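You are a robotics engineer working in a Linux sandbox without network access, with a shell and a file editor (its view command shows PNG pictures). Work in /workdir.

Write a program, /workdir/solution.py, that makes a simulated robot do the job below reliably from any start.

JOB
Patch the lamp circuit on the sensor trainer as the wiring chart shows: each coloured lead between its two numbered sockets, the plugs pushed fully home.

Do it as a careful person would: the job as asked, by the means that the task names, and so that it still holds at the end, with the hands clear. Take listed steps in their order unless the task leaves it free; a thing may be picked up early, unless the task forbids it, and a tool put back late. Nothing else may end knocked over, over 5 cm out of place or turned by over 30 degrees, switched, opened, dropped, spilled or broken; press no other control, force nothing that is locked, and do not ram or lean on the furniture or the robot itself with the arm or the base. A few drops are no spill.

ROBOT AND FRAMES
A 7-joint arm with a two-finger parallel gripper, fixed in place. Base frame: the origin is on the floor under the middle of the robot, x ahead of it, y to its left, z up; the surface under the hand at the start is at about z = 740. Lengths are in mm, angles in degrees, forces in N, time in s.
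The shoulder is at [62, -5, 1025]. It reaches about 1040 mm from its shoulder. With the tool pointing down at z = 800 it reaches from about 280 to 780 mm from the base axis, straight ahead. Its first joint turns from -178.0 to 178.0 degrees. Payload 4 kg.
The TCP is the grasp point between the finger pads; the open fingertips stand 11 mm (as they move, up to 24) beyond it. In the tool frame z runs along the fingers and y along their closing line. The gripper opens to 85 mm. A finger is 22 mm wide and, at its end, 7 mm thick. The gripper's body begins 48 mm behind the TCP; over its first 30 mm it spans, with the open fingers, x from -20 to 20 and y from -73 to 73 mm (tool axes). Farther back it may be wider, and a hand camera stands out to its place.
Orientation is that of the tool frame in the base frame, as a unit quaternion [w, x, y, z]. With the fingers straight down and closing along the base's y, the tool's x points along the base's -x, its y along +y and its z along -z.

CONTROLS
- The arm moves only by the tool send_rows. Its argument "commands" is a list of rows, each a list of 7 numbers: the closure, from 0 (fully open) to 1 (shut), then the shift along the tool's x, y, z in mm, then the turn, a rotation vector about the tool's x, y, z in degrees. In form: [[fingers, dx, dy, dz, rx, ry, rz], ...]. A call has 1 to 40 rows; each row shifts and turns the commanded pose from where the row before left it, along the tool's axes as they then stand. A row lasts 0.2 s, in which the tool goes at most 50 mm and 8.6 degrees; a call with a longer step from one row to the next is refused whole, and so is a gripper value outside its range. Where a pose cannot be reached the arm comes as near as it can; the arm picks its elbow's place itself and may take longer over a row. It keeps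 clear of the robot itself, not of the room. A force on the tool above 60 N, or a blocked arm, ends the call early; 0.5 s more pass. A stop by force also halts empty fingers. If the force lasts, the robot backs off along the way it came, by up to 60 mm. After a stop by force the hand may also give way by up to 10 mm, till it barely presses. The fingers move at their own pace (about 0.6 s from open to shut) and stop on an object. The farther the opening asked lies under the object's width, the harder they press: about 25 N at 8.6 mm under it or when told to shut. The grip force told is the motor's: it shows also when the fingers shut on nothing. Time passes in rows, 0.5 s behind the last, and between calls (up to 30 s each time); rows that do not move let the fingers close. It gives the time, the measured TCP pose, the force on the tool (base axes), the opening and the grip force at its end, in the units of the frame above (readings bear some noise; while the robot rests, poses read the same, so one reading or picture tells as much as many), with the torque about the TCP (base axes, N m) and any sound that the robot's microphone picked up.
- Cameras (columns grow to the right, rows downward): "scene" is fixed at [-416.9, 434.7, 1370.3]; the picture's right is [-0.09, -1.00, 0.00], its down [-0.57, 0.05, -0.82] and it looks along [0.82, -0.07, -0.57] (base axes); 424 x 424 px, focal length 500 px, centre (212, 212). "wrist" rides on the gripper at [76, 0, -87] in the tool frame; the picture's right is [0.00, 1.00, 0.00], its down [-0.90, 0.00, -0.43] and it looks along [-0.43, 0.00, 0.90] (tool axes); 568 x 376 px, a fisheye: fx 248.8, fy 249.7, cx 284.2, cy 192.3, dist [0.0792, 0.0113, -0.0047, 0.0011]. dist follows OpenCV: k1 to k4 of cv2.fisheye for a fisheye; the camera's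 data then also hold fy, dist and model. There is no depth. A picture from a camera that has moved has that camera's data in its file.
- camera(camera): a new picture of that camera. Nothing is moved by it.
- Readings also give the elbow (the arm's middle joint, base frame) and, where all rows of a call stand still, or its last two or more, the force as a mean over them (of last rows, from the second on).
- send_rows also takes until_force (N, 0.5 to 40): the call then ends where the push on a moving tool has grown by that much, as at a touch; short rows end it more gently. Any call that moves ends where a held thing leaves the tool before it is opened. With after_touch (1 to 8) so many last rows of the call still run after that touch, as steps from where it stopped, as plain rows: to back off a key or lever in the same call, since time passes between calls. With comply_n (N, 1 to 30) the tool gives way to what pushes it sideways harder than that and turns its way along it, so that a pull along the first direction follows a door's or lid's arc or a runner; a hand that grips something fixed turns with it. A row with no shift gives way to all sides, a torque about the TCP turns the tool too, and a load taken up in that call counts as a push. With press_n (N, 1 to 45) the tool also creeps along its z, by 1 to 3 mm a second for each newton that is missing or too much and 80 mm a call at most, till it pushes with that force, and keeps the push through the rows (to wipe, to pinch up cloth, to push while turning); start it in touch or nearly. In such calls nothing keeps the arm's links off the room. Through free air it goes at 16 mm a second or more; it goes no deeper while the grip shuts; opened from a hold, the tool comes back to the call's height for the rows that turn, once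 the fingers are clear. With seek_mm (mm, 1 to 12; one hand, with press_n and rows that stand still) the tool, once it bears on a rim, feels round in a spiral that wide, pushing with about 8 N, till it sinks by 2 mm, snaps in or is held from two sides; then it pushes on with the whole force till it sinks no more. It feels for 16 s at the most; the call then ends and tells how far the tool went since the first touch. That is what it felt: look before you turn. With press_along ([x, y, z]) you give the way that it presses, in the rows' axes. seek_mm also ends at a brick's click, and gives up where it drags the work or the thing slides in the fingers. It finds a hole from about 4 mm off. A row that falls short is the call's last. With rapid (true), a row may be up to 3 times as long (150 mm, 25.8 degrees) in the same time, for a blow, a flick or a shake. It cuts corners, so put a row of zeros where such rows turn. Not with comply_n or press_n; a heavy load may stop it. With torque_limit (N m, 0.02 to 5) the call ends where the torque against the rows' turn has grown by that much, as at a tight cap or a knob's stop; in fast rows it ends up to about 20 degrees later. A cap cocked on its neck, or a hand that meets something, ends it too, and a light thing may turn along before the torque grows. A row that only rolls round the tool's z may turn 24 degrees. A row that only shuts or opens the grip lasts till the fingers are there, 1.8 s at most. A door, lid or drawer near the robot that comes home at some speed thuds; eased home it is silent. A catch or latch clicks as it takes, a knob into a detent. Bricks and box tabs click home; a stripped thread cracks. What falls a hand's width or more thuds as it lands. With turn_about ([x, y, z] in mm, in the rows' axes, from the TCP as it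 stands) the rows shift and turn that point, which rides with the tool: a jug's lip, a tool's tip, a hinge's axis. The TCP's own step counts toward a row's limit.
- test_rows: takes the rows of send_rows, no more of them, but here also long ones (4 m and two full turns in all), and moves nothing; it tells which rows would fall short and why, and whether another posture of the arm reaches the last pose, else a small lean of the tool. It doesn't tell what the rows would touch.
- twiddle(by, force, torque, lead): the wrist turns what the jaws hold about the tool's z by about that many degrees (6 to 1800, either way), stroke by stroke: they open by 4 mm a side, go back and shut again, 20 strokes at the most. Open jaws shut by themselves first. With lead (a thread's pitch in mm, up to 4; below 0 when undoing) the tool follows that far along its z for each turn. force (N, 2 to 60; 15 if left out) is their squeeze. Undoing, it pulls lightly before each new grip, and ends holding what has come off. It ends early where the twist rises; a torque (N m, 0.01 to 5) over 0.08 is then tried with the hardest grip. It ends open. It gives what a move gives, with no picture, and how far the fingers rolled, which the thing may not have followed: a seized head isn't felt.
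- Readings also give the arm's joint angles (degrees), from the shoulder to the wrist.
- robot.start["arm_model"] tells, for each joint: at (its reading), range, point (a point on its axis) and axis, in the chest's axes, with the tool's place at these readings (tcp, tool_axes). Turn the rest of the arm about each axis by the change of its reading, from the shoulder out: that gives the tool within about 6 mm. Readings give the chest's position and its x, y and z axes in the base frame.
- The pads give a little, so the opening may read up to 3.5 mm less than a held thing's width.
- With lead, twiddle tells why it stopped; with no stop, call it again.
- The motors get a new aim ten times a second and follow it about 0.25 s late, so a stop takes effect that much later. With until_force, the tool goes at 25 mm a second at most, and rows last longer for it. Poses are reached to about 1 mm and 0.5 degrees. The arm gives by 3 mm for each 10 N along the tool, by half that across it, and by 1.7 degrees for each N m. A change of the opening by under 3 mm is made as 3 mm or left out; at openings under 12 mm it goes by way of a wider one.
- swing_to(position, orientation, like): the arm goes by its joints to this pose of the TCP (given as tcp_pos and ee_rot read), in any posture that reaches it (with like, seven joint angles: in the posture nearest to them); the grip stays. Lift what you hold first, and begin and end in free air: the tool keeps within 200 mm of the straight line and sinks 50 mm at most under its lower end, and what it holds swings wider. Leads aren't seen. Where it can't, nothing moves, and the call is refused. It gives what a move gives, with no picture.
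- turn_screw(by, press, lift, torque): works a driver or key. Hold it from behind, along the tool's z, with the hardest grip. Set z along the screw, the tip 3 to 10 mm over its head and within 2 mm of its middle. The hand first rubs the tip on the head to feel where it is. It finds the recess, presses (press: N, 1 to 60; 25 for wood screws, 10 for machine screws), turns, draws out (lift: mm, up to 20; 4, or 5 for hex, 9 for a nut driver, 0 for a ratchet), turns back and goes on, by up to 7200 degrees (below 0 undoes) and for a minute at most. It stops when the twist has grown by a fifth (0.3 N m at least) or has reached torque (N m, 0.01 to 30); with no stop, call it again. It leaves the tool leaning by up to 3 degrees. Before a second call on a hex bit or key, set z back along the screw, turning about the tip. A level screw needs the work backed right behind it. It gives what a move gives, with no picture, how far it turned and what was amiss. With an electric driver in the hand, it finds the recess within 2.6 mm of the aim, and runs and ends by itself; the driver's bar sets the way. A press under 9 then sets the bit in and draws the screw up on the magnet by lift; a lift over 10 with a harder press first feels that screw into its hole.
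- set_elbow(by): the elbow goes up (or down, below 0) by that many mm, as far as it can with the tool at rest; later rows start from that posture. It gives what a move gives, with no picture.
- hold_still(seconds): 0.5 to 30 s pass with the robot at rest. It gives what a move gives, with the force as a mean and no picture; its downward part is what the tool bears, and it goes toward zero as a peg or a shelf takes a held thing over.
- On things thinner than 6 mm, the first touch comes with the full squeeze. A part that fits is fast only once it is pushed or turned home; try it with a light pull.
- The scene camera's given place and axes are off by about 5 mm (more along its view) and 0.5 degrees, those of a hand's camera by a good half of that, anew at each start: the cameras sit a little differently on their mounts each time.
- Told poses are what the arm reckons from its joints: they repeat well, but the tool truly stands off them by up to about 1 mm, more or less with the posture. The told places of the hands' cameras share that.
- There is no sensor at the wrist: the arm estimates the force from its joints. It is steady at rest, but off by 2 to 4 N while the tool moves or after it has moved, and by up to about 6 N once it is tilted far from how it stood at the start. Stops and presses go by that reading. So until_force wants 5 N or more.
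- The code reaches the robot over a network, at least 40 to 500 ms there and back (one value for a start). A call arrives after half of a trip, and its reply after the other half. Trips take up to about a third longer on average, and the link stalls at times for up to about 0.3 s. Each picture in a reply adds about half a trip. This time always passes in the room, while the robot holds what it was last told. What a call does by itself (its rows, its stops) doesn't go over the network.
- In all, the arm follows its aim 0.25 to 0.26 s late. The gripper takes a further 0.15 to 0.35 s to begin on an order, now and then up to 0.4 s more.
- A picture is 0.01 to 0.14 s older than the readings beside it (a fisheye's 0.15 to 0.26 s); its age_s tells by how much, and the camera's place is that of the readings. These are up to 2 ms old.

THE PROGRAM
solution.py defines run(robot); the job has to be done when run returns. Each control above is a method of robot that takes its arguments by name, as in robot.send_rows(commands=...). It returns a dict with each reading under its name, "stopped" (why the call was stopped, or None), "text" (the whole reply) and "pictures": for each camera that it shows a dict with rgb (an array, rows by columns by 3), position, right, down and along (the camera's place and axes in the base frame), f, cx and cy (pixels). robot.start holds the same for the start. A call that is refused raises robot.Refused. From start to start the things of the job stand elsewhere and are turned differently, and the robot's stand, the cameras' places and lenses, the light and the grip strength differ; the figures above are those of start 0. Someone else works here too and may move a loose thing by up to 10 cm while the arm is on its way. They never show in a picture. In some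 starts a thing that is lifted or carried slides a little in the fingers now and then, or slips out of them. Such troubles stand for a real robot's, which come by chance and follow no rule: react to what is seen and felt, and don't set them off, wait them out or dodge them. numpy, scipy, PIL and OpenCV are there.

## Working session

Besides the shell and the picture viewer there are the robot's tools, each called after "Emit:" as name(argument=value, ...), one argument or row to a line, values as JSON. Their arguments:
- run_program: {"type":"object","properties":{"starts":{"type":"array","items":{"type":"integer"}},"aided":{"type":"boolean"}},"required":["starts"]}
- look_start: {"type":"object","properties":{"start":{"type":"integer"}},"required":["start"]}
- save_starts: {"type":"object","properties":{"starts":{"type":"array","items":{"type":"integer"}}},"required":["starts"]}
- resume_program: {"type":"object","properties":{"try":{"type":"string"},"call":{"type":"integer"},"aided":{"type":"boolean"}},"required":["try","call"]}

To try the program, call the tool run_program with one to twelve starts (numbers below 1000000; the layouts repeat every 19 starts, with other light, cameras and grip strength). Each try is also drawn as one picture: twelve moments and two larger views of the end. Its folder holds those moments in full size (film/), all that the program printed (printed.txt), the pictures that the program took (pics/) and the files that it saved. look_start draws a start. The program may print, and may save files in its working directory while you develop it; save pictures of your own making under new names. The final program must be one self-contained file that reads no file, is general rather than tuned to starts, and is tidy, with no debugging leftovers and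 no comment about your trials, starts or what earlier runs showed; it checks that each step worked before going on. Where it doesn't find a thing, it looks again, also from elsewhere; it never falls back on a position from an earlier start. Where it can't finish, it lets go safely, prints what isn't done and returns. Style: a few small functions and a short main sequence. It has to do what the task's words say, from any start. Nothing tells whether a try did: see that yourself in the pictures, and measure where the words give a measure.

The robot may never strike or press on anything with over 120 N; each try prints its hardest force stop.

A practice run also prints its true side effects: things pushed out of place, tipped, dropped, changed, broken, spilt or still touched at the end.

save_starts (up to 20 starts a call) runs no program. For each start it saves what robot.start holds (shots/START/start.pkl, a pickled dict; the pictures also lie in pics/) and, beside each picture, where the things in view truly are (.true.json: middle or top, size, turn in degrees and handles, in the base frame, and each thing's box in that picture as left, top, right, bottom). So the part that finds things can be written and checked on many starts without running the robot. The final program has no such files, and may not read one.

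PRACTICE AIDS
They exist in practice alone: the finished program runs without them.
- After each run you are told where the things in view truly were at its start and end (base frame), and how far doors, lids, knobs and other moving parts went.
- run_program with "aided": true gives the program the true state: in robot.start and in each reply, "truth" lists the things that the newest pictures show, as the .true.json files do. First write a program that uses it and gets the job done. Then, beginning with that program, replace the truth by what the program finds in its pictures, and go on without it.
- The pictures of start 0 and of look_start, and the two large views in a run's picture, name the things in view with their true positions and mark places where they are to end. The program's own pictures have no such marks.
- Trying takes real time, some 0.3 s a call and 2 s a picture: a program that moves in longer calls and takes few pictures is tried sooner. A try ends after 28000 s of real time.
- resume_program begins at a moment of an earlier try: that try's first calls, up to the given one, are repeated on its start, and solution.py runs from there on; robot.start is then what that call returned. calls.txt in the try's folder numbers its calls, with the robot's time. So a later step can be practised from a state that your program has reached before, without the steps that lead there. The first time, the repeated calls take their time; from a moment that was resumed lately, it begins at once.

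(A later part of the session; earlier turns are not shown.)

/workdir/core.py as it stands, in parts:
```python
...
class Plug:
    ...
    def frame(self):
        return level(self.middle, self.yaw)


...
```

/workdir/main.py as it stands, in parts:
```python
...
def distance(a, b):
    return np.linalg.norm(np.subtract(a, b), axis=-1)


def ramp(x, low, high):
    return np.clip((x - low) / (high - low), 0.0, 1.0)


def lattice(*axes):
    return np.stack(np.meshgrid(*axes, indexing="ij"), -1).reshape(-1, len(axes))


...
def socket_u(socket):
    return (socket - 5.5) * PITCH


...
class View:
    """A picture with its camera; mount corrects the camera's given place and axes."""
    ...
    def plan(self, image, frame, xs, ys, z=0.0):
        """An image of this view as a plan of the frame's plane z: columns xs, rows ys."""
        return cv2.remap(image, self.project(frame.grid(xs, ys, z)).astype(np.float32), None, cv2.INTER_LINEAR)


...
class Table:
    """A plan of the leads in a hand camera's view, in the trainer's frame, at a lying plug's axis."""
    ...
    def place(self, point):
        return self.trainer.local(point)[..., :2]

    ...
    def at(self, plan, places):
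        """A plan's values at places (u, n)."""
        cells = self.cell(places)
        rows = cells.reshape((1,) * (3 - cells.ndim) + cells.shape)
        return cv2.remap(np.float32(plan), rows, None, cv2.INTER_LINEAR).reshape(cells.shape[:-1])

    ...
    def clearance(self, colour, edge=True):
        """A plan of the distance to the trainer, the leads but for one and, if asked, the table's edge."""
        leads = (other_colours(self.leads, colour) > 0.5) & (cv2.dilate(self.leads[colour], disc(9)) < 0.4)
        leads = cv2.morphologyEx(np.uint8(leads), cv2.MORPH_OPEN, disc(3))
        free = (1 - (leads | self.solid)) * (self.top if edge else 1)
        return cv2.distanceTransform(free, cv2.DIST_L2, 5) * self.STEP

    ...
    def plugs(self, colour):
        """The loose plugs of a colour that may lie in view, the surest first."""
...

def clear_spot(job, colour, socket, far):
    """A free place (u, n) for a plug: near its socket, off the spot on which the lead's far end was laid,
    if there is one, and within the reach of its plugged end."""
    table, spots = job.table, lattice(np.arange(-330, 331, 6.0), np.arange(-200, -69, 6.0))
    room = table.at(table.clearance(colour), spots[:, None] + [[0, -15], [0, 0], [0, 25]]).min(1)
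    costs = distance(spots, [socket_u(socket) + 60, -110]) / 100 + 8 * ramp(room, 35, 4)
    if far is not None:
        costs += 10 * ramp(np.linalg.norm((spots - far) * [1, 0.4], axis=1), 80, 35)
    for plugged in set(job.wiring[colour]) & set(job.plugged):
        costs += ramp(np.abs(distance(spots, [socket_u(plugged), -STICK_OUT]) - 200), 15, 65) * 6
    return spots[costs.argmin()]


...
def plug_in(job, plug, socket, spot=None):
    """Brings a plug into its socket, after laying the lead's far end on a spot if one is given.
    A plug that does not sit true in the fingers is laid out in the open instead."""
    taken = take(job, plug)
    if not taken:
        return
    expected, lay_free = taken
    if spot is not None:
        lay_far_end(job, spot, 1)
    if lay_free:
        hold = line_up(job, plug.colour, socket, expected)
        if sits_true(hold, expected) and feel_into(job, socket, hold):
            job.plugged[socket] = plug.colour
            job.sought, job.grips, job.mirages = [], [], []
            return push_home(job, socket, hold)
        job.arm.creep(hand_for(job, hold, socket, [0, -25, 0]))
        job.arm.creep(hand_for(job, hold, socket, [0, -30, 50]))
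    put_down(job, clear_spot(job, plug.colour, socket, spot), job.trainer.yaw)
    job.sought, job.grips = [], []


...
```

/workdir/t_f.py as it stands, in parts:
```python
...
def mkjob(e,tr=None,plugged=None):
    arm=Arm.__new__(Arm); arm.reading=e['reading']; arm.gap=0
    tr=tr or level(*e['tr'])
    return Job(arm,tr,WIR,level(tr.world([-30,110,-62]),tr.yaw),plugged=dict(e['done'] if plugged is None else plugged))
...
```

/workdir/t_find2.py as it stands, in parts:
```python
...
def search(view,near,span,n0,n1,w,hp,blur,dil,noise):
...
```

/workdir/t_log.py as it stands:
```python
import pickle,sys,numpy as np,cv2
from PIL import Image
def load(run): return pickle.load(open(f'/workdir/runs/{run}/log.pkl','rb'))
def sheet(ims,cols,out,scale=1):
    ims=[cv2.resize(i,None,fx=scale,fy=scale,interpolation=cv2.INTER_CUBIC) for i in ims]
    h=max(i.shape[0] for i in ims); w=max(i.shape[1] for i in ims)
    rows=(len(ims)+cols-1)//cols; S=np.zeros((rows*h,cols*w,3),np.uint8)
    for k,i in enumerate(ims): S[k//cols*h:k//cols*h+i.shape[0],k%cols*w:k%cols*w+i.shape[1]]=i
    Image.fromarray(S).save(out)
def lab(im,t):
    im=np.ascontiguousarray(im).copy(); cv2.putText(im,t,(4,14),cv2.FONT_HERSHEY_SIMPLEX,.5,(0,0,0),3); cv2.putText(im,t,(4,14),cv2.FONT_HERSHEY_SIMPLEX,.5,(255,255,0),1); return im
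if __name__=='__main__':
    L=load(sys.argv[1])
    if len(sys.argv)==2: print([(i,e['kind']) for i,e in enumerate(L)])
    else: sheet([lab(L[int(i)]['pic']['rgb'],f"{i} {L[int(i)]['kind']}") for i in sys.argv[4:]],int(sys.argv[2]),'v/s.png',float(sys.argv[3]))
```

```bash
cd /workdir && for s in 156 185 166 157; do echo "== $s"; python3 tr.py 023_start$s | sed -E 's/site\[([-0-9]+),F\([^)]*\),/site[\1,/; s/#[0-9]+ //g; s/(\[|,)[a-z]+\(/\1(/g' | cut -c1-215 | tail -n +2 | grep -v -E "took\[H\([^)]*\),True\] (lay_far_end( \^[0-9]+)+ )?up[0-9]+ handH\([^)]* 0.0°\) IN snap *$"; done; grep -h "plug_in_hand" runs/023*/trace.txt | sed -E 's/.*-> H\(.* ([0-9.]+)°\)/\1/' | sort | uniq -c; grep -h "trainer \[" runs/023_start185/trace.txt | awk '{print $1,$3,$4,$5,$6}' | tr '\n' ';'
```

```text
== 156
18: [(-163,-82,18° 0.75),(-218,-105,20° 0.75)] ch[(-218,-105,20° ,1] park[-128.0,-192.0] site[4,[]] took[H([34.2,0.0,20.2] 0.0°),True] lay_far_end ^5 ^30 ^30 stop
336: [(89,-116,-46° 0.84)] ch[(89,-116,-46° ,-1] site[4,[-24,20,22,24,26]] took[H([34.5,0.0,19.9] 0.0°),False] spot[48.0,-200.0]
423: [(205,-113,-67° 0.99),(157,-116,-101° 0.86)] ch[(157,-116,-101° ,1] land[113.5,-120.0] site[6,.] took[H([38.9,0.0,19.6] 0.0°),False] lay_far_end ^25 ^30 ^30 spot[36.0,-188.0]
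488: [(20,-133,40° 0.96),(36,-179,2° 0.88)] ch[(36,-179,2° ,1] land[113.5,-120.0] site[6,.] took[H([36.7,0.0,19.3] 0.0°),False] lay_far_end ^5 ^30 ^30 spot[36.0,-188.0]
554: [(19,-134,40° 0.96),(36,-181,0° 0.87)] ch[(36,-181,0° ,1] land[113.5,-120.0] site[4,[12,14,16,18,20,32]] took[H([34.7,0.0,19.6] 0.0°),False] lay_far_end ^5 ^30 ^30 spot[36.0,-188.0]
621: [(36,-181,8° 0.90),(117,-134,-4° 0.85)] ch[(36,-181,8° ,1] land[113.5,-120.0] site[4,[]] took[H([34.6,0.0,19.9] 0.0°),True] lay_far_end ^10 ^30 ^30 up5 handH([35.5,0.8,21.9] 7.0°) IN snap
733: [(-91,-188,-19° 0.89),(-174,-190,-6° 0.75)] ch[(-174,-190,-6° ,1] land[181.5,-114.0] site[4,[]] took[H([35.1,0.0,19.9] 0.0°),True] lay_far_end ^5 ^30 ^30 up7 handH([35.4,0.9,21.3] 5.0°) IN snap
852: #57
== 185
17: [(-89,-88,18° 0.73),(-140,-98,14° 0.71)] ch[(-140,-98,14° ,1] park[256.0,-104.0] site[4,[]] took[H([35.0,0.0,18.6] 0.0°),True] lay_far_end ^30 ^30 ^30
201: [(-4,-92,-6° 0.91),(59,-128,-46° 0.83)] ch[(-4,-92,-6° ,1] park[368.0,-176.0] site[4,[]] took[H([35.1,0.0,19.1] 0.0°),True] lay_far_end ^30 ^30 ^30
391: [(103,-69,-1° 0.74),(161,-68,2° 0.71)] ch[(103,-69,-1° ,1] park[200.0,-176.0] site[4,[]] took[H([34.0,0.0,19.8] 0.0°),True] lay_far_end ^30 ^30 ^30
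780: #52
== 166
17: [(-91,-89,22° 0.75),(-141,-98,15° 0.73)] ch[(-141,-98,15° ,1] park[256.0,-104.0] site[4,[]] took[H([35.7,0.0,19.8] 0.0°),True] lay_far_end ^30 ^30 ^30
149: [(-51,-100,-44° 0.91)] ch[(-51,-100,-44° ,-1] site[4,[]] took[H([34.9,0.0,19.3] 0.0°),True] up3 handH([34.0,-0.3,19.3] 0.0°) IN
192: L {3} push_again snap
210: [(4,-102,-4° 0.91),(69,-135,-42° 0.77)] ch[(4,-102,-4° ,1] park[-24.0,-184.0] site[4,[]] took[H([34.8,0.0,20.5] 0.0°),True] lay_far_end ^30 ^30 ^30
337: [(-2,-112,-56° 0.81)] ch[(-2,-112,-56° ,1] site[4,[]] took[H([36.7,0.0,19.4] 0.0°),True] up6 handH([38.0,-0.3,20.6] 4.5°) IN snap
377: [(-70,-183,-6° 0.90),(-4,-197,-32° 0.86)] ch[(-70,-183,-6° ,1] land[52.5,-132.0] site[4,[]] took[H([35.7,0.0,19.8] 0.0°),True] lay_far_end ^30 ^30 ^30 up4 handH([34.8,-0.4,22.8] 11.0°) IN
448: L {4} push_again snap
693: #50
== 157
18: [(-197,-101,18° 0.90),(-140,-82,12° 0.81)] ch[(-197,-101,18° ,1] park[-192.0,-200.0] site[4,[]] took[H([35.4,0.0,20.3] 0.0°),True] lay_far_end ^25 ^20 ^20
194: [(2,-121,2° 0.92),(64,-119,-0° 0.85)] ch[(2,-121,2° ,1] park[-32.0,-200.0] site[4,[]] took[H([34.3,0.0,19.8] 0.0°),True] lay_far_end ^25 ^15 ^15
700: #52
    102 0.0
      1 11.0
      1 3.5
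      1 4.5
      3 5.0
      1 6.0
      1 7.0
21.7 [490.1 542.8 802.5] 45.95;96.3 [489.8 543.2 802.5] 46.01;162.6 [490.2 543.2 802.5] 45.97;202.8 [490. 543. 802.5] 45.99;274.5 [489.9 543.4 802.5] 46.01;352.3 [490.1 543.5 802.5] 46.01;392.5 [489.8 543.3 802.5] 45.95;453.9 [490. 543.3 802.5] 45.95;532.3 [490.3 543.1 802.5] 46.02;572.4 [490.2 543.2 802.5] 45.98;621.3 [490.1 543.4 802.5] 46.01;663.6 [490.1 543.3 802.5] 45.97;743.7 [490. 543.4 802.5] 46.00;781.8 [490.3 543.2 802.5] 45.98;
```

```bash
cd /workdir && python3 tr.py 023_start166 420 466 v | cut -c1-120 | grep -v -E "^[0-9]+ (survey|trainer)"; python3 - <<'E'
from t_f import *
import re,glob
ims=[]
for f in sorted(glob.glob('runs/023*/trace.txt')):
    T=open(f).read().split('\n'); L=None
    for i,l in enumerate(T):
        m=re.search(r'plug_in_hand.*-> H\(\[.*, ([\d.]+)\] ([\d.]+)°',l)
        if m and float(m[2])>0:
            L=L or pickle.load(open(f.replace('trace.txt','log.pkl'),'rb'))
            k=int(T[i-1].split()[-1]); e=L[k]; v=View(e['pic'],e['mount']); tool=mkjob(e).arm.tool
            im=v.plan(v.rgb,tool,np.arange(-35,45,.2),np.arange(-12,12,.2),14.5).transpose(1,0,2)[::-1].astype(float)
            ims.append(lab(np.uint8(255*(im/255)**.6),f[14:17]+' '+m[2]))
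            P=[x for x in T[i:i+16] if ' F [' in x]
            print(f[14:17],m[2],[re.sub(r'\s+',' ',x[x.index('['):x.index('gap')]) for x in P[2:8]])
sheet(ims,8,'v/s.png')
E
```

```text
428 pic 27
431 pic 28
431 plug_in_hand F(-56.3,-56.6,-90°) red H([35.7,0.0,19.8] 0.0°) -> H([34.8,-0.4,22.8] 11.0°)
431 line_up  -> H([34.8,-0.4,22.8] 11.0°)
431 feel_into 4 H([34.8,-0.4,22.8] 11.0°)
432 . [-54.7 -53.2 -14.2] F [-0.9 -0.8 -1. ] gap 11.2
434 . [-55.7 -40.3 -14.1] F [-0.4 -0.3  0. ] gap 11.2
435 . [-54.5 -39.9 -14.9] F [-1.4 -1.6 -0.1] gap 11.2
436 . [-54.9 -36.1 -14.2] F [-1.3 -4.9  1.4] gap 11.2
437 . [-55.2 -33.5 -14.2] F [-2.  -7.7  1.9] gap 11.2
438 . [-55.2 -30.  -14.1] F [-1.6 -4.5  1.3] gap 11.2
438 feel_into  -> True
438 push_home 4 H([34.8,-0.4,22.8] 11.0°)
440 . [-55.2 -27.2 -14. ] F [  1.6 -21.5   8.5] gap 11.2
441 . [-55.5 -25.6 -14.5] F [ -0.6 -25.2   8.7] gap 11.2
442 . [-55.9 -21.8 -14.8] F [ -0.7 -23.6   7.8] gap 11.2
444 . [-56.2 -19.  -15. ] F [ -0.5 -24.2   7.3] gap 11.2
445 . [-56.  -19.4 -15.1] F [-4.   0.6 -1.3] gap 11.2
447 . [-54.7 -19.2 -15. ] F [-1.  -0.9 -1. ] gap 17.9
448 . [-54.1 -19.9  57.9] F [-1.2 -2.  -0.9] gap 17.9
450 pic 29
450 push_again 4
460 push_home 4 H([35.0,0.0,19.5] 0.0°)
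461 . [-55.4 -18.9 -10.3] F [ -0.6 -12.4   2.6] gap 11.2  heard: snap
463 . [-55.4 -19.2 -10.6] F [-2.  -0.4 -0.1] gap 10.9
464 . [-54.8 -20.  -10.3] F [-0.1 -0.7 -0.3] gap 17.9
466 . [-55.4 -20.5  58.4] F [-0.4 -0.9 -1.1] gap 17.9

152 5.0 ['[-91.8 -38.9 -12.2] F [-0. -1.2 0.2] ', '[-92.1 -33.9 -12.5] F [ 0.2 -2.5 -0.2] ', '[-92.3 -31.4 -12.4] F [ 1. -6.9 1.9] ', '[-92.4 -27.4 -12.4] F [ 0.6 -6. 0.8] ', '[-92.1 -24.2 -11.9] F [ 1.4 -17.1 4.3] ', '[-92. -20.3 -12.3] F [ 1.3 -16.7 3.9] ']
152 3.5 ['[ 19.4 -33.5 -11.1] F [-1.6 -2.7 -0.4] ', '[ 19.5 -30.7 -11. ] F [-1.5 -6.7 1.5] ', '[ 19.3 -26.8 -11. ] F [-1.7 -5.2 0.5] ', '[ 19.2 -20.2 -10.7] F [ -0.6 -11.8 2.3] ', '[ 19.2 -20.5 -10.9] F [-1.8 -1.9 -1.5] ', '[ 20. -20.9 -10.9] F [ 0.2 -1.8 -0.2] ']
152 5.0 ['[ 56.1 -34.2 -12. ] F [-0.4 -2.7 0.1] ', '[ 55.8 -31. -12.1] F [-1.2 -6.4 2.1] ', '[ 55.8 -27. -12.1] F [-1. -5.6 0.6] ', '[ 55.7 -20. -12. ] F [ -0.6 -11.9 2.8] ', '[ 55.7 -20.3 -12.3] F [-1. -0.6 -1.3] ', '[ 55.6 -21.6 -12.1] F [-0.8 -1.9 -0.3] ']
156 7.0 ['[-19.4 -40.5 -12.5] F [1.2 1.5 1.8] ', '[-19.4 -35.3 -12.1] F [-0.6 1.1 1.9] ', '[-19.6 -32.4 -12.5] F [ 2.7 -4.5 3. ] ', '[-19.6 -28.3 -12.4] F [-1.2 -2.6 4.2] ', '[-19.4 -21.6 -12.1] F [ 1.9 -13.6 5.1] ', '[-19.4 -21.9 -12.4] F [-0.2 -0.9 0.9] ']
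156 5.0 ['[ 54.7 -34.5 -12.1] F [0.4 1. 1.1] ', '[ 54.6 -32.1 -12.1] F [ 0.7 -3.4 3.9] ', '[ 54.5 -27.3 -11.9] F [-0.4 -5. 4.2] ', '[ 54.5 -21.5 -11.9] F [ 0.2 -11.5 7.7] ', '[ 54.5 -21.7 -12.1] F [ 0.5 -1.1 3.5] ', '[ 54.2 -20.8 -11.4] F [0.3 0.9 1.6] ']
166 4.5 ['[ 18.7 -41.4 -12.6] F [-1.2 -1.5 -0.3] ', '[ 18.7 -36.8 -12.6] F [-0.7 -1.3 -0.1] ', '[ 18.6 -33.8 -12.5] F [ 0.6 -6.1 2.4] ', '[ 18.9 -23.4 -12.2] F [ -0.3 -11.9 3.9] ', '[ 19. -23.7 -12.5] F [-1.5 1.8 -0.9] ', '[ 19.2 -24.5 -12.2] F [-1.1 -0.7 -0.9] ']
166 11.0 ['[-54.5 -39.9 -14.9] F [-1.4 -1.6 -0.1] ', '[-54.9 -36.1 -14.2] F [-1.3 -4.9 1.4] ', '[-55.2 -33.5 -14.2] F [-2. -7.7 1.9] ', '[-55.2 -30. -14.1] F [-1.6 -4.5 1.3] ', '[-55.2 -27.2 -14. ] F [ 1.6 -21.5 8.5] ', '[-55.5 -25.6 -14.5] F [ -0.6 -25.2 8.7] ']
171 6.0 ['[ 56.1 -33.3 -12.6] F [-3.3 0.5 0.1] ', '[ 56.3 -30.5 -12.7] F [-3.1 -4. 1.9] ', '[ 56.4 -26.6 -12.9] F [-3.4 -3.6 1.7] ', '[ 56.3 -20.1 -12.6] F [ -3.4 -10.6 5.2] ', '[ 56.3 -20.2 -12.8] F [-3.6 -2.1 1.9] ', '[ 56.3 -20.2 -12.7] F [-1.9 2.2 1. ] ']
```

View /workdir/v/s.png

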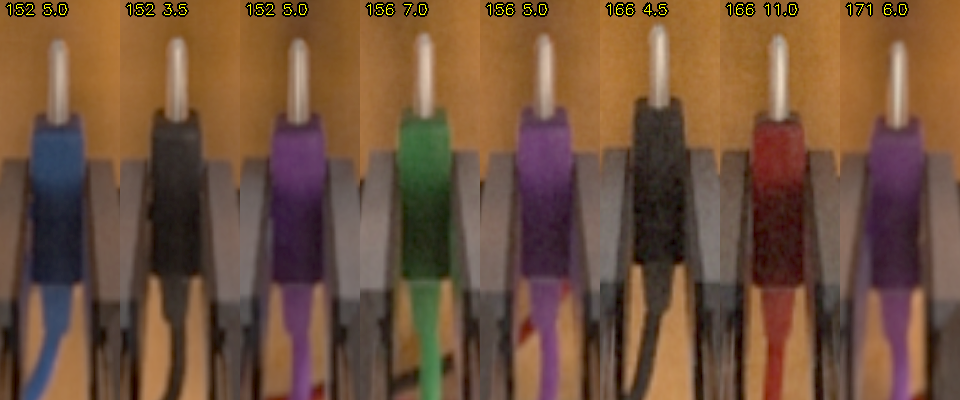

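```bash
cd /workdir && python3 - <<'E'
s=open('main.py').read()
def rep(a,b):
    global s
    assert s.count(a)==1,(s.count(a),a)
    s=s.replace(a,b)
rep('''def clear_spot(job, colour, socket, far):
    """A free place (u, n) for a plug: near its socket, off the spot on which the lead's far end was laid,
    if there is one, and within the reach of its plugged end."""
    table, spots = job.table, lattice(np.arange(-330, 331, 6.0), np.arange(-200, -69, 6.0))
    room = table.at(table.clearance(colour), spots[:, None] + [[0, -15], [0, 0], [0, 25]]).min(1)
    costs = distance(spots, [socket_u(socket) + 60, -110]) / 100 + 8 * ramp(room, 35, 4)
''','''def clear_spot(job, plug, socket, far):
    """A new, free place (u, n) for a plug: near its socket, off the spot on which the lead's far end was laid,
    if there is one, and within the reach of its plugged end."""
    table, spots = job.table, lattice(np.arange(-330, 331, 6.0), np.arange(-200, -69, 6.0))
    room = table.at(table.clearance(plug.colour), spots[:, None] + [[0, -15], [0, 0], [0, 25]]).min(1)
    costs = distance(spots, [socket_u(socket) + 60, -110]) / 100 + 8 * ramp(room, 35, 4)
    costs += 2 * ramp(distance(spots, table.place(plug.frame.origin)), 35, 15)
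''')
rep("for plugged in set(job.wiring[colour]) & set(job.plugged):","for plugged in set(job.wiring[plug.colour]) & set(job.plugged):")
rep("clear_spot(job, plug.colour, socket, spot)","clear_spot(job, plug, socket, spot)")
open('main.py','w').write(s)
E
cat t_f.py | head -30
python3 - <<'E'
from t_f import *
L=pickle.load(open('runs/023_start156/log.pkl','rb'))
for e in L:
    if e['kind']=='survey' and 400<e['reading']['time']<600:
        job=mkjob(e); job.table=Table(View(e['pic'],e['mount']),job)
        ps=job.table.plugs('green')[:2]; p=min(ps,key=lambda p:job.table.place(p.frame.origin)[1])
        print(round(e['reading']['time']),job.table.place(p.frame.origin).round(),clear_spot(job,p,5,np.array([113.5,-120.])),clear_spot(job,p,5,None))
E
awk 'length>120' main.py; cp main.py main_v9.py; cp main.py solution.py; python3 -c "import solution"; python3 -c "print([(s,s%19) for s in (181,428,377,190,191,192,193,196,197,198,202,204)])"
```

```text
from t_log import *
import main as M, types, time
from main import *
WIR={"red":[4,8],"purple":[7,10],"green":[5,9],"black":[2,6],"blue":[1,3]}
def mkjob(e,tr=None,plugged=None):
    arm=Arm.__new__(Arm); arm.reading=e['reading']; arm.gap=0
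    tr=tr or level(*e['tr'])
    return Job(arm,tr,WIR,level(tr.world([-30,110,-62]),tr.yaw),plugged=dict(e['done'] if plugged is None else plugged))
def draw_site(v,job,table,plug,S=.4):
    cable=table.cable(plug); cl=table.clutter(plug,cable)
    try: site=grip_site(job,table,plug,cable,cl)
    except Trouble: site=None
    xs,ys=np.arange(-55,55,S),np.arange(50,-110,-S)
    im=v.plan(v.rgb,plug.frame,xs,ys).copy()
    c=table.at(cl,table.place(plug.frame.grid(xs,ys)))
    im=(im*(1-.5*c[...,None])+.5*c[...,None]*np.array([0,255,255])).astype(np.uint8)
    px=lambda P:np.int32(((plug.frame.local(P)[...,:2]-[xs[0],ys[0]])/[S,-S]).round())
    cv2.polylines(im,[px(plug.frame.world([[-5.5,-15,0],[5.5,-15,0],[5.5,15,0],[0,15,0],[0,31,0],[0,15,0],[-5.5,15,0]]))],True,(255,255,255),1)
    for f in cable: cv2.circle(im,tuple(map(int,px(f.origin))),1,(255,255,255),-1)
    if site:
        for s in (-1,1): cv2.polylines(im,[px(site.world([[9*s,-11,0],[16*s,-11,0],[16*s,11,0],[9*s,11,0]]))],True,(255,255,0),1)
    cr=[y for y in range(-24, 34, 2) if table.share(cl, plug.frame, 11, y - 2, y + 2) > 0.08]
    return lab(im,'%.2f %s'%(plug.score,(min(cr),max(cr)) if cr else ''))
if __name__=='__main__':
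    ims=[]
    for r in ('004_start9','004_start2','004_start5'):
        L=load(r)
        if r[-1]=='5': L=L[:9]
        for i,e in enumerate(L):
            if e['kind']=='survey':
426 [ 162. -109.] [  36. -188.] [  90. -140.]
490 [  38. -175.] [   6. -194.] [  96. -134.]
556 [  38. -177.] [   6. -194.] [  96. -134.]
[(181, 10), (428, 10), (377, 16), (190, 0), (191, 1), (192, 2), (193, 3), (196, 6), (197, 7), (198, 8), (202, 12), (204, 14)]
```

Emit:
run_program(
  starts=[181,190,191,192,193,194,196,197,198,202,204,206],
)

```text
start 181: the program ran to its end; ended at 617 s after 256 calls; force stops 0; side effects: none; picture: runs/029_start181/film.png
truly, at the start (base frame, mm): red patch lead middle [545.0, 224.0, 743.0]; red plug middle [557.0, 309.0, 745.0], turned -16.0 degrees; red plug middle [615.0, 292.0, 745.0], turned -16.0 degrees; purple patch lead middle [304.0, 449.0, 743.0]; purple plug middle [343.0, 535.0, 745.0], turned -43.0 degrees; purple plug middle [387.0, 495.0, 745.0], turned -43.0 degrees; green patch lead middle [539.0, 139.0, 743.0]; green plug middle [608.0, 203.0, 745.0], turned -66.0 degrees; green plug middle [633.0, 148.0, 745.0], turned -66.0 degrees; black patch lead middle [350.0, 349.0, 743.0]; black plug middle [378.0, 439.0, 745.0], turned -35.0 degrees; black plug middle [426.0, 404.0, 745.0], turned -35.0 degrees; blue patch lead middle [431.0, 287.0, 743.0]; blue plug middle [468.0, 374.0, 745.0], turned -41.0 degrees; blue plug middle [513.0, 334.0, 745.0], turned -41.0 degrees
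truly, at the end (base frame, mm): red patch lead middle [533.0, 323.0, 760.0]; red plug middle [550.0, 426.0, 772.0], turned -47.0 degrees; red plug middle [650.0, 317.0, 772.0], turned -48.0 degrees; purple patch lead middle [598.0, 244.0, 762.0]; purple plug middle [625.0, 344.0, 772.0], turned -47.0 degrees; purple plug middle [700.0, 263.0, 772.0], turned -47.0 degrees; green patch lead middle [563.0, 288.0, 761.0]; green plug middle [575.0, 399.0, 772.0], turned -47.0 degrees; green plug middle [675.0, 290.0, 772.0], turned -48.0 degrees; black patch lead middle [488.0, 370.0, 759.0]; black plug middle [500.0, 480.0, 772.0], turned -47.0 degrees; black plug middle [600.0, 372.0, 772.0], turned -48.0 degrees; blue patch lead middle [435.0, 421.0, 757.0]; blue plug middle [474.0, 508.0, 772.0], turned -47.0 degrees; blue plug middle [525.0, 453.0, 772.0], turned -47.0 degrees; sensor trainer middle [626.0, 420.0, 779.0], turned -47.0 degrees

start 190: the program ran to its end; ended at 667 s after 258 calls; force stops 0; side effects: none; picture: runs/029_start190/film.png
truly, at the start (base frame, mm): red patch lead middle [274.0, 185.0, 744.0]; red plug middle [314.0, 272.0, 745.0], turned -40.0 degrees; red plug middle [350.0, 234.0, 745.0], turned -39.0 degrees; purple patch lead middle [89.0, 414.0, 743.0]; purple plug middle [100.0, 508.0, 745.0], turned -24.0 degrees; purple plug middle [154.0, 483.0, 745.0], turned -25.0 degrees; green patch lead middle [332.0, 136.0, 743.0]; green plug middle [397.0, 203.0, 745.0], turned -62.0 degrees; green plug middle [425.0, 150.0, 745.0], turned -62.0 degrees; black patch lead middle [144.0, 288.0, 742.0]; black plug middle [204.0, 360.0, 745.0], turned -58.0 degrees; black plug middle [235.0, 309.0, 746.0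], turned -58.0 degrees; blue patch lead middle [263.0, 307.0, 743.0]; blue plug middle [309.0, 373.0, 745.0], turned -34.0 degrees; blue plug middle [359.0, 340.0, 745.0], turned -34.0 degrees; sensor trainer middle [378.0, 462.0, 779.0], turned -47.0 degrees
truly, at the end (base frame, mm): red patch lead middle [291.0, 359.0, 756.0]; red plug middle [302.0, 467.0, 772.0], turned -47.0 degrees; red plug middle [403.0, 358.0, 772.0], turned -48.0 degrees; purple patch lead middle [351.0, 287.0, 758.0]; purple plug middle [378.0, 386.0, 772.0], turned -47.0 degrees; purple plug middle [453.0, 304.0, 772.0], turned -47.0 degrees; green patch lead middle [317.0, 330.0, 757.0]; green plug middle [327.0, 440.0, 772.0], turned -47.0 degrees; green plug middle [428.0, 331.0, 772.0], turned -48.0 degrees; black patch lead middle [242.0, 413.0, 755.0]; black plug middle [252.0, 522.0, 772.0], turned -47.0 degrees; black plug middle [352.0, 413.0, 772.0], turned -48.0 degrees; blue patch lead middle [175.0, 485.0, 755.0]; blue plug middle [227.0, 549.0, 772.0], turned -47.0 degrees; blue plug middle [277.0, 495.0, 772.0], turned -47.0 degrees; sensor trainer middle [378.0, 462.0, 779.0], turned -47.0 degrees

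start 191: the program ran to its end; ended at 718 s after 257 calls; force stops 0; side effects: none; picture: runs/029_start191/film.png
truly, at the start (base frame, mm): red patch lead middle [393.0, 310.0, 743.0]; red plug middle [415.0, 401.0, 745.0], turned -32.0 degrees; red plug middle [466.0, 369.0, 745.0], turned -33.0 degrees; purple patch lead middle [151.0, 626.0, 743.0]; purple plug middle [216.0, 695.0, 745.0], turned -61.0 degrees; purple plug middle [245.0, 643.0, 745.0], turned -61.0 degrees; green patch lead middle [474.0, 288.0, 743.0]; green plug middle [516.0, 373.0, 745.0], turned -45.0 degrees; green plug middle [558.0, 330.0, 745.0], turned -45.0 degrees; black patch lead middle [230.0, 528.0, 743.0]; black plug middle [291.0, 600.0, 745.0], turned -59.0 degrees; black plug middle [322.0, 549.0, 745.0], turned -59.0 degrees; blue patch lead middle [340.0, 439.0, 743.0]; blue plug middle [388.0, 520.0, 745.0], turned -49.0 degrees; blue plug middle [427.0, 475.0, 745.0], turned -49.0 degrees
truly, at the end (base frame, mm): red patch lead middle [378.0, 481.0, 757.0]; red plug middle [388.0, 590.0, 772.0], turned -47.0 degrees; red plug middle [489.0, 482.0, 772.0], turned -47.0 degrees; purple patch lead middle [438.0, 410.0, 758.0]; purple plug middle [464.0, 509.0, 772.0], turned -47.0 degrees; purple plug middle [539.0, 428.0, 772.0], turned -47.0 degrees; green patch lead middle [403.0, 453.0, 758.0]; green plug middle [414.0, 563.0, 772.0], turned -47.0 degrees; green plug middle [514.0, 455.0, 772.0], turned -47.0 degrees; black patch lead middle [328.0, 535.0, 757.0]; black plug middle [338.0, 644.0, 772.0], turned -47.0 degrees; black plug middle [439.0, 536.0, 772.0], turned -47.0 degrees; blue patch lead middle [274.0, 585.0,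 757.0]; blue plug middle [313.0, 672.0, 772.0], turned -47.0 degrees; blue plug middle [363.0, 617.0, 772.0], turned -47.0 degrees; sensor trainer middle [464.0, 585.0, 779.0], turned -47.0 degrees

start 192: the program ran to its end; ended at 608 s after 262 calls; force stops 0; side effects: none; picture: runs/029_start192/film.png
truly, at the start (base frame, mm): red patch lead middle [508.0, 160.0, 743.0]; red plug middle [524.0, 253.0, 745.0], turned -29.0 degrees; red plug middle [577.0, 224.0, 745.0], turned -29.0 degrees; purple patch lead middle [349.0, 532.0, 743.0]; purple plug middle [424.0, 589.0, 745.0], turned -71.0 degrees; purple plug middle [444.0, 532.0, 745.0], turned -71.0 degrees; green patch lead middle [556.0, 50.0, 743.0]; green plug middle [562.0, 144.0, 745.0], turned -23.0 degrees; green plug middle [618.0, 121.0, 745.0], turned -23.0 degrees; black patch lead middle [343.0, 315.0, 743.0]; black plug middle [337.0, 409.0, 745.0], turned -15.0 degrees; black plug middle [395.0, 394.0, 745.0], turned -15.0 degrees; blue patch lead middle [426.0, 240.0, 743.0]; blue plug middle [463.0, 327.0, 745.0], turned -41.0 degrees; blue plug middle [508.0, 287.0, 745.0], turned -41.0 degrees; sensor trainer middle [606.0, 368.0, 779.0], turned -50.0 degrees
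truly, at the end (base frame, mm): red patch lead middle [514.0, 267.0, 759.0]; red plug middle [530.0, 377.0, 772.0], turned -49.0 degrees; red plug middle [626.0, 264.0, 772.0], turned -50.0 degrees; purple patch lead middle [572.0, 194.0, 761.0]; purple plug middle [602.0, 292.0, 772.0], turned -50.0 degrees; purple plug middle [674.0, 208.0, 772.0], turned -50.0 degrees; green patch lead middle [538.0, 239.0, 760.0]; green plug middle [554.0, 348.0, 772.0], turned -49.0 degrees; green plug middle [650.0, 236.0, 772.0], turned -50.0 degrees; black patch lead middle [467.0, 324.0, 758.0]; black plug middle [482.0, 433.0, 772.0], turned -49.0 degrees; black plug middle [578.0, 320.0, 772.0], turned -50.0 degrees; blue patch lead middle [416.0, 376.0, 757.0]; blue plug middle [458.0, 461.0, 772.0], turned -50.0 degrees; blue plug middle [506.0, 405.0, 772.0], turned -50.0 degrees; sensor trainer middle [606.0, 368.0, 779.0], turned -50.0 degrees

start 193: the program ran to its end; ended at 587 s after 256 calls; force stops 0; side effects: none; picture: runs/029_start193/film.png
truly, at the start (base frame, mm): red patch lead middle [359.0, 339.0, 743.0]; red plug middle [430.0, 391.0, 745.0], turned -75.0 degrees; red plug middle [456.0, 345.0, 745.0], turned -73.0 degrees; purple patch lead middle [182.0, 571.0, 743.0]; purple plug middle [242.0, 645.0, 745.0], turned -57.0 degrees; purple plug middle [274.0, 594.0, 745.0], turned -57.0 degrees; green patch lead middle [469.0, 231.0, 743.0]; green plug middle [521.0, 310.0, 745.0], turned -52.0 degrees; green plug middle [558.0, 263.0, 745.0], turned -52.0 degrees; black patch lead middle [277.0, 484.0, 743.0]; black plug middle [312.0, 572.0, 745.0], turned -40.0 degrees; black plug middle [358.0, 533.0,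 745.0], turned -40.0 degrees; blue patch lead middle [339.0, 426.0, 743.0]; blue plug middle [389.0, 506.0, 745.0], turned -50.0 degrees; blue plug middle [426.0, 461.0, 745.0], turned -50.0 degrees
truly, at the end (base frame, mm): red patch lead middle [419.0, 454.0, 759.0]; red plug middle [431.0, 564.0, 772.0], turned -47.0 degrees; red plug middle [531.0, 455.0, 772.0], turned -48.0 degrees; purple patch lead middle [479.0, 382.0, 760.0]; purple plug middle [506.0, 482.0, 772.0], turned -47.0 degrees; purple plug middle [581.0, 400.0, 772.0], turned -47.0 degrees; green patch lead middle [445.0, 426.0, 759.0]; green plug middle [456.0, 537.0, 772.0], turned -47.0 degrees; green plug middle [556.0, 428.0, 772.0], turned -48.0 degrees; black patch lead middle [370.0, 509.0, 759.0]; black plug middle [382.0, 619.0, 772.0], turned -47.0 degrees; black plug middle [481.0, 510.0, 772.0], turned -48.0 degrees; blue patch lead middle [317.0, 560.0, 757.0]; blue plug middle [357.0, 646.0, 772.0], turned -48.0 degrees; blue plug middle [406.0, 592.0, 772.0], turned -48.0 degrees; sensor trainer middle [507.0, 558.0, 779.0], turned -48.0 degrees

start 194: the program ran to its end; ended at 606 s after 256 calls; force stops 0; side effects: none; picture: runs/029_start194/film.png
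truly, at the start (base frame, mm): red patch lead middle [385.0, 253.0, 743.0]; red plug middle [408.0, 348.0, 745.0], turned -34.0 degrees; red plug middle [452.0, 312.0, 746.0], turned -25.0 degrees; purple patch lead middle [189.0, 526.0, 743.0]; purple plug middle [203.0, 619.0, 745.0], turned -27.0 degrees; purple plug middle [256.0, 592.0, 745.0], turned -27.0 degrees; green patch lead middle [460.0, 225.0, 744.0]; green plug middle [507.0, 303.0, 745.0], turned -50.0 degrees; green plug middle [549.0, 262.0, 745.0], turned -48.0 degrees; black patch lead middle [240.0, 340.0, 742.0]; black plug middle [272.0, 429.0, 745.0], turned -38.0 degrees; black plug middle [320.0, 391.0, 745.0], turned -38.0 degrees; blue patch lead middle [292.0, 416.0, 749.0]; blue plug middle [326.0, 504.0, 745.0], turned -40.0 degrees; blue plug middle [372.0, 465.0, 745.0], turned -40.0 degrees
truly, at the end (base frame, mm): red patch lead middle [368.0, 449.0, 756.0]; red plug middle [380.0, 558.0, 772.0], turned -48.0 degrees; red plug middle [479.0, 448.0, 772.0], turned -48.0 degrees; purple patch lead middle [427.0, 378.0, 759.0]; purple plug middle [454.0, 476.0, 772.0], turned -48.0 degrees; purple plug middle [529.0, 393.0, 772.0], turned -48.0 degrees; green patch lead middle [393.0, 420.0, 757.0]; green plug middle [405.0, 531.0, 772.0], turned -48.0 degrees; green plug middle [504.0, 421.0, 772.0], turned -48.0 degrees; black patch lead middle [318.0, 503.0, 759.0]; black plug middle [330.0, 613.0, 772.0], turned -48.0 degrees; black plug middle [430.0, 503.0, 772.0], turned -48.0 degrees; blue patch lead middle [268.0, 552.0, 757.0]; blue plug middle [305.0, 640.0, 772.0], turned -48.0 degrees; blue plug middle [355.0, 585.0, 772.0], turned -48.0 degrees; sensor trainer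 middle [456.0, 552.0, 779.0], turned -48.0 degrees

start 196: the program ran to its end; ended at 737 s after 293 calls; force stops 0; side effects: none; picture: runs/029_start196/film.png
truly, at the start (base frame, mm): red patch lead middle [415.0, 152.0, 743.0]; red plug middle [440.0, 244.0, 745.0], turned -34.0 degrees; red plug middle [490.0, 210.0, 745.0], turned -34.0 degrees; purple patch lead middle [169.0, 429.0, 743.0]; purple plug middle [214.0, 512.0, 745.0], turned -46.0 degrees; purple plug middle [255.0, 469.0, 745.0], turned -46.0 degrees; green patch lead middle [502.0, 130.0, 743.0]; green plug middle [547.0, 212.0, 745.0], turned -47.0 degrees; green plug middle [588.0, 168.0, 745.0], turned -48.0 degrees; black patch lead middle [224.0, 303.0, 743.0]; black plug middle [276.0, 381.0, 745.0], turned -52.0 degrees; black plug middle [313.0, 334.0, 745.0], turned -52.0 degrees; blue patch lead middle [348.0, 264.0, 743.0]; blue plug middle [399.0, 343.0, 745.0], turned -51.0 degrees; blue plug middle [437.0, 297.0, 745.0], turned -51.0 degrees; sensor trainer middle [465.0, 437.0, 779.0], turned -40.0 degrees
truly, at the end (base frame, mm): red patch lead middle [392.0, 323.0, 758.0]; red plug middle [389.0, 433.0, 772.0], turned -40.0 degrees; red plug middle [503.0, 338.0, 772.0], turned -40.0 degrees; purple patch lead middle [461.0, 260.0, 759.0]; purple plug middle [475.0, 362.0, 772.0], turned -40.0 degrees; purple plug middle [560.0, 290.0, 772.0], turned -40.0 degrees; green patch lead middle [422.0, 298.0, 758.0]; green plug middle [418.0, 409.0, 772.0], turned -39.0 degrees; green plug middle [531.0, 314.0, 772.0], turned -40.0 degrees; black patch lead middle [336.0, 370.0, 758.0]; black plug middle [333.0, 480.0, 772.0], turned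 -40.0 degrees; black plug middle [446.0, 385.0, 772.0], turned -40.0 degrees; blue patch lead middle [277.0, 413.0, 757.0]; blue plug middle [304.0, 504.0, 772.0], turned -40.0 degrees; blue plug middle [361.0, 456.0, 772.0], turned -40.0 degrees; sensor trainer middle [465.0, 437.0, 779.0], turned -40.0 degrees

start 197: the program ran to its end; ended at 662 s after 277 calls; force stops 0; side effects: none; picture: runs/029_start197/film.png
truly, at the start (base frame, mm): red patch lead middle [454.0, 136.0, 743.0]; red plug middle [476.0, 228.0, 745.0], turned -32.0 degrees; red plug middle [527.0, 196.0, 745.0], turned -32.0 degrees; purple patch lead middle [215.0, 386.0, 743.0]; purple plug middle [269.0, 463.0, 745.0], turned -53.0 degrees; purple plug middle [305.0, 415.0, 745.0], turned -53.0 degrees; green patch lead middle [468.0, 50.0, 744.0]; green plug middle [527.0, 123.0, 746.0], turned -55.0 degrees; green plug middle [556.0, 78.0, 745.0], turned -54.0 degrees; black patch lead middle [298.0, 300.0, 743.0]; black plug middle [350.0, 378.0, 745.0], turned -52.0 degrees; black plug middle [387.0, 331.0, 745.0], turned -52.0 degrees; blue patch lead middle [379.0, 234.0, 743.0]; blue plug middle [422.0, 318.0, 745.0], turned -45.0 degrees; blue plug middle [464.0, 276.0, 745.0], turned -45.0 degrees
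truly, at the end (base frame, mm): red patch lead middle [454.0, 251.0, 757.0]; red plug middle [455.0, 361.0, 772.0], turned -41.0 degrees; red plug middle [565.0, 262.0, 772.0], turned -42.0 degrees; purple patch lead middle [521.0, 186.0, 760.0]; purple plug middle [538.0, 287.0, 772.0], turned -42.0 degrees; purple plug middle [621.0, 213.0, 772.0], turned -42.0 degrees; green patch lead middle [482.0, 225.0, 759.0]; green plug middle [482.0, 336.0, 772.0], turned -41.0 degrees; green plug middle [593.0, 238.0, 772.0], turned -42.0 degrees; black patch lead middle [399.0, 300.0, 757.0]; black plug middle [399.0, 410.0, 772.0], turned -41.0 degrees; black plug middle [510.0, 312.0, 772.0], turned -42.0 degrees; blue patch lead middle [341.0, 344.0, 757.0]; blue plug middle [372.0, 435.0, 772.0], turned -42.0 degrees; blue plug middle [427.0, 385.0, 772.0], turned -42.0 degrees; sensor trainer middle [531.0, 363.0, 779.0], turned -42.0 degrees

start 198: the program ran to its end; ended at 93 s after 34 calls; force stops 0; side effects: none; picture: runs/029_start198/film.png
truly, at the start (base frame, mm): red patch lead middle [448.0, 353.0, 743.0]; red plug middle [498.0, 434.0, 745.0], turned -51.0 degrees; red plug middle [536.0, 387.0, 745.0], turned -51.0 degrees; purple patch lead middle [165.0, 542.0, 743.0]; purple plug middle [215.0, 622.0, 745.0], turned -50.0 degrees; purple plug middle [254.0, 576.0, 745.0], turned -50.0 degrees; green patch lead middle [426.0, 219.0, 742.0]; green plug middle [491.0, 286.0, 745.0], turned -62.0 degrees; green plug middle [519.0, 233.0, 745.0], turned -62.0 degrees; black patch lead middle [264.0, 472.0, 743.0]; black plug middle [309.0, 555.0, 745.0], turned -47.0 degrees; black plug middle [350.0, 511.0, 745.0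], turned -47.0 degrees; blue patch lead middle [352.0, 345.0, 743.0]; blue plug middle [363.0, 439.0, 745.0], turned -25.0 degrees; blue plug middle [418.0, 413.0, 745.0], turned -25.0 degrees
truly, at the end (base frame, mm): red patch lead middle [448.0, 353.0, 743.0]; red plug middle [498.0, 434.0, 745.0], turned -51.0 degrees; red plug middle [536.0, 387.0, 745.0], turned -51.0 degrees; purple patch lead middle [165.0, 542.0, 743.0]; purple plug middle [215.0, 622.0, 745.0], turned -50.0 degrees; purple plug middle [254.0, 576.0, 745.0], turned -50.0 degrees; green patch lead middle [426.0, 219.0, 742.0]; green plug middle [491.0, 286.0, 745.0], turned -62.0 degrees; green plug middle [519.0, 233.0, 745.0], turned -62.0 degrees; black patch lead middle [264.0, 472.0, 743.0]; black plug middle [309.0, 555.0, 745.0], turned -47.0 degrees; black plug middle [350.0, 511.0, 745.0], turned -47.0 degrees; blue patch lead middle [352.0, 345.0, 743.0]; blue plug middle [363.0, 439.0, 745.0], turned -25.0 degrees; blue plug middle [418.0, 413.0, 745.0], turned -25.0 degrees; sensor trainer middle [499.0, 575.0, 779.0], turned -50.0 degrees
Looking again: the views of the trainer do not agree
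Looking again: the views of the trainer do not agree
Looking again: the views of the trainer do not agree
Not done: no lead is plugged in.

start 202: the program ran to its end; ended at 663 s after 271 calls; force stops 0; side effects: none; picture: runs/029_start202/film.png
truly, at the start (base frame, mm): red patch lead middle [382.0, 324.0, 744.0]; red plug middle [437.0, 394.0, 746.0], turned -60.0 degrees; red plug middle [476.0, 352.0, 745.0], turned -55.0 degrees; purple patch lead middle [138.0, 497.0, 742.0]; purple plug middle [180.0, 581.0, 745.0], turned -45.0 degrees; purple plug middle [223.0, 539.0, 746.0], turned -45.0 degrees; green patch lead middle [486.0, 260.0, 743.0]; green plug middle [531.0, 343.0, 745.0], turned -48.0 degrees; green plug middle [572.0, 298.0, 745.0], turned -48.0 degrees; black patch lead middle [241.0, 520.0, 743.0]; black plug middle [289.0, 601.0, 745.0], turned -49.0 degrees; black plug middle [328.0, 556.0, 745.0], turned -49.0 degrees; blue patch lead middle [334.0, 385.0, 745.0]; blue plug middle [376.0, 473.0, 745.0], turned -44.0 degrees; blue plug middle [414.0, 427.0, 745.0], turned -41.0 degrees
truly, at the end (base frame, mm): red patch lead middle [411.0, 441.0, 758.0]; red plug middle [432.0, 549.0, 772.0], turned -52.0 degrees; red plug middle [523.0, 432.0, 772.0], turned -53.0 degrees; purple patch lead middle [465.0, 365.0, 759.0]; purple plug middle [500.0, 461.0, 772.0], turned -52.0 degrees; purple plug middle [568.0, 373.0, 772.0], turned -52.0 degrees; green patch lead middle [434.0, 411.0, 759.0]; green plug middle [455.0, 520.0, 772.0], turned -52.0 degrees; green plug middle [545.0, 403.0, 772.0], turned -53.0 degrees; black patch lead middle [366.0, 499.0, 759.0]; black plug middle [387.0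, 608.0, 772.0], turned -52.0 degrees; black plug middle [478.0, 491.0, 772.0], turned -53.0 degrees; blue patch lead middle [318.0, 554.0, 756.0]; blue plug middle [364.0, 637.0, 772.0], turned -52.0 degrees; blue plug middle [410.0, 579.0, 772.0], turned -52.0 degrees; sensor trainer middle [507.0, 537.0, 779.0], turned -52.0 degrees

start 204: the program ran to its end; ended at 969 s after 318 calls; force stops 0; side effects: none; picture: runs/029_start204/film.png
truly, at the start (base frame, mm): red patch lead middle [373.0, 350.0, 742.0]; red plug middle [390.0, 443.0, 746.0], turned -29.0 degrees; red plug middle [442.0, 414.0, 745.0], turned -29.0 degrees; purple patch lead middle [186.0, 603.0, 743.0]; purple plug middle [257.0, 665.0, 745.0], turned -67.0 degrees; purple plug middle [281.0, 610.0, 745.0], turned -67.0 degrees; green patch lead middle [480.0, 338.0, 743.0]; green plug middle [518.0, 424.0, 745.0], turned -42.0 degrees; green plug middle [562.0, 384.0, 745.0], turned -42.0 degrees; black patch lead middle [303.0, 478.0, 744.0]; black plug middle [322.0, 572.0, 745.0], turned -27.0 degrees; black plug middle [366.0, 543.0, 745.0], turned -25.0 degrees; blue patch lead middle [382.0, 456.0, 743.0]; blue plug middle [426.0, 539.0, 745.0], turned -46.0 degrees; blue plug middle [467.0, 496.0, 745.0], turned -46.0 degrees
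truly, at the end (base frame, mm): red patch lead middle [438.0, 461.0, 759.0]; red plug middle [443.0, 572.0, 772.0], turned -44.0 degrees; red plug middle [549.0, 470.0, 772.0], turned -44.0 degrees; purple patch lead middle [501.0, 394.0, 760.0]; purple plug middle [522.0, 495.0, 772.0], turned -44.0 degrees; purple plug middle [602.0, 418.0, 772.0], turned -44.0 degrees; green patch lead middle [464.0, 436.0, 759.0]; green plug middle [469.0, 546.0, 772.0], turned -44.0 degrees; green plug middle [575.0, 444.0, 772.0], turned -44.0 degrees; black patch lead middle [384.0, 513.0, 759.0]; black plug middle [389.0, 624.0, 772.0], turned -44.0 degrees; black plug middle [496.0, 521.0, 772.0], turned -44.0 degrees; blue patch lead middle [329.0, 561.0, 756.0]; blue plug middle [363.0, 650.0, 772.0], turned -44.0 degrees; blue plug middle [416.0, 598.0, 772.0], turned -44.0 degrees; sensor trainer middle [519.0, 571.0, 779.0], turned -44.0 degrees

start 206: the program ran to its end; ended at 666 s after 247 calls; force stops 0; side effects: none; picture: runs/029_start206/film.png
truly, at the start (base frame, mm): red patch lead middle [467.0, 236.0, 743.0]; red plug middle [502.0, 324.0, 745.0], turned -40.0 degrees; red plug middle [548.0, 286.0, 745.0], turned -40.0 degrees; purple patch lead middle [217.0, 437.0, 742.0]; purple plug middle [246.0, 525.0, 745.0], turned -34.0 degrees; purple plug middle [289.0, 498.0, 745.0], turned -33.0 degrees; green patch lead middle [596.0, 194.0, 743.0]; green plug middle [630.0, 281.0, 745.0], turned -40.0 degrees; green plug middle [676.0, 243.0, 745.0], turned -40.0 degrees; black patch lead middle [310.0, 399.0, 743.0]; black plug middle [353.0, 481.0, 745.0], turned -44.0 degrees; black plug middle [395.0, 440.0,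 745.0], turned -46.0 degrees; blue patch lead middle [443.0, 318.0, 743.0]; blue plug middle [448.0, 409.0, 745.0], turned -16.0 degrees; blue plug middle [505.0, 393.0, 745.0], turned -16.0 degrees
truly, at the end (base frame, mm): red patch lead middle [489.0, 386.0, 760.0]; red plug middle [499.0, 496.0, 772.0], turned -46.0 degrees; red plug middle [602.0, 389.0, 772.0], turned -46.0 degrees; purple patch lead middle [552.0, 316.0, 761.0]; purple plug middle [576.0, 416.0, 772.0], turned -46.0 degrees; purple plug middle [653.0, 336.0, 772.0], turned -46.0 degrees; green patch lead middle [516.0, 358.0, 760.0]; green plug middle [525.0, 469.0, 772.0], turned -46.0 degrees; green plug middle [627.0, 363.0, 772.0], turned -46.0 degrees; black patch lead middle [439.0, 439.0, 760.0]; black plug middle [448.0, 549.0, 772.0], turned -46.0 degrees; black plug middle [550.0, 443.0, 772.0], turned -46.0 degrees; blue patch lead middle [380.0, 494.0, 757.0]; blue plug middle [422.0, 576.0, 772.0], turned -46.0 degrees; blue plug middle [473.0, 523.0, 772.0], turned -46.0 degrees; sensor trainer middle [575.0, 492.0, 779.0], turned -46.0 degrees
```

```bash
cd /workdir && ls runs/029_start198/pics | head -40 | tr '\n' ' '; cat runs/029_start198/pics/$(ls runs/029_start198/pics | grep wrist.json | head -1); echo; cat t_p2.py; python3 - <<'E'
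from t_f import *
import glob
from PIL import Image
fs=sorted(glob.glob('runs/029_start198/pics/*.png'))[:7]
ims=[cv2.resize(np.array(Image.open(f).convert('RGB')),(568,376)) for f in fs[1:]]
ims=[lab(i,f[-14:]) for i,f in zip(ims,fs[1:])]
sheet(ims,2,'v/s.png')
E
```

```text
000_scene.json 000_scene.png 000_wrist.json 000_wrist.png 004_scene.json 004_scene.png 007_wrist.json 007_wrist.png 010_wrist.json 010_wrist.png 013_wrist.json 013_wrist.png 015_wrist.json 015_wrist.png 019_scene.json 019_scene.png 022_wrist.json 022_wrist.png 025_wrist.json 025_wrist.png 028_wrist.json 028_wrist.png 030_wrist.json 030_wrist.png 034_scene.json 034_scene.png 037_wrist.json 037_wrist.png 040_wrist.json 040_wrist.png 043_wrist.json 043_wrist.png 045_wrist.json 045_wrist.png {"position": [324.2, 174.4, 1165.7], "right": [-0.0018, 1.0, 0.0021], "down": [0.9033, 0.0007, 0.4289], "along": [0.4289, 0.0026, -0.9033], "f": 248.8, "cx": 284.2, "cy": 192.3, "fy": 249.7, "dist": [0.0792, 0.0113, -0.0047, 0.0011], "model": "fisheye", "age_s": 0.208}
from t_log import *
from main import *
import json
def pic(run,k):
    d=json.load(open(f'runs/{run}/pics/{k:03d}_wrist.json')); d['rgb']=np.array(Image.open(f'runs/{run}/pics/{k:03d}_wrist.png').convert('RGB')); return d
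if __name__=='__main__':
    ims=[]
    for k in map(int,sys.argv[2:]):
        im=pic(sys.argv[1],k)['rgb'][150:320,252:316].astype(float)
        im=np.uint8(255*(im/255)**.55)
        ims.append(lab(cv2.resize(im,None,fx=3,fy=3,interpolation=cv2.INTER_CUBIC),str(k)))
    sheet(ims,7,'v/s.png')
```

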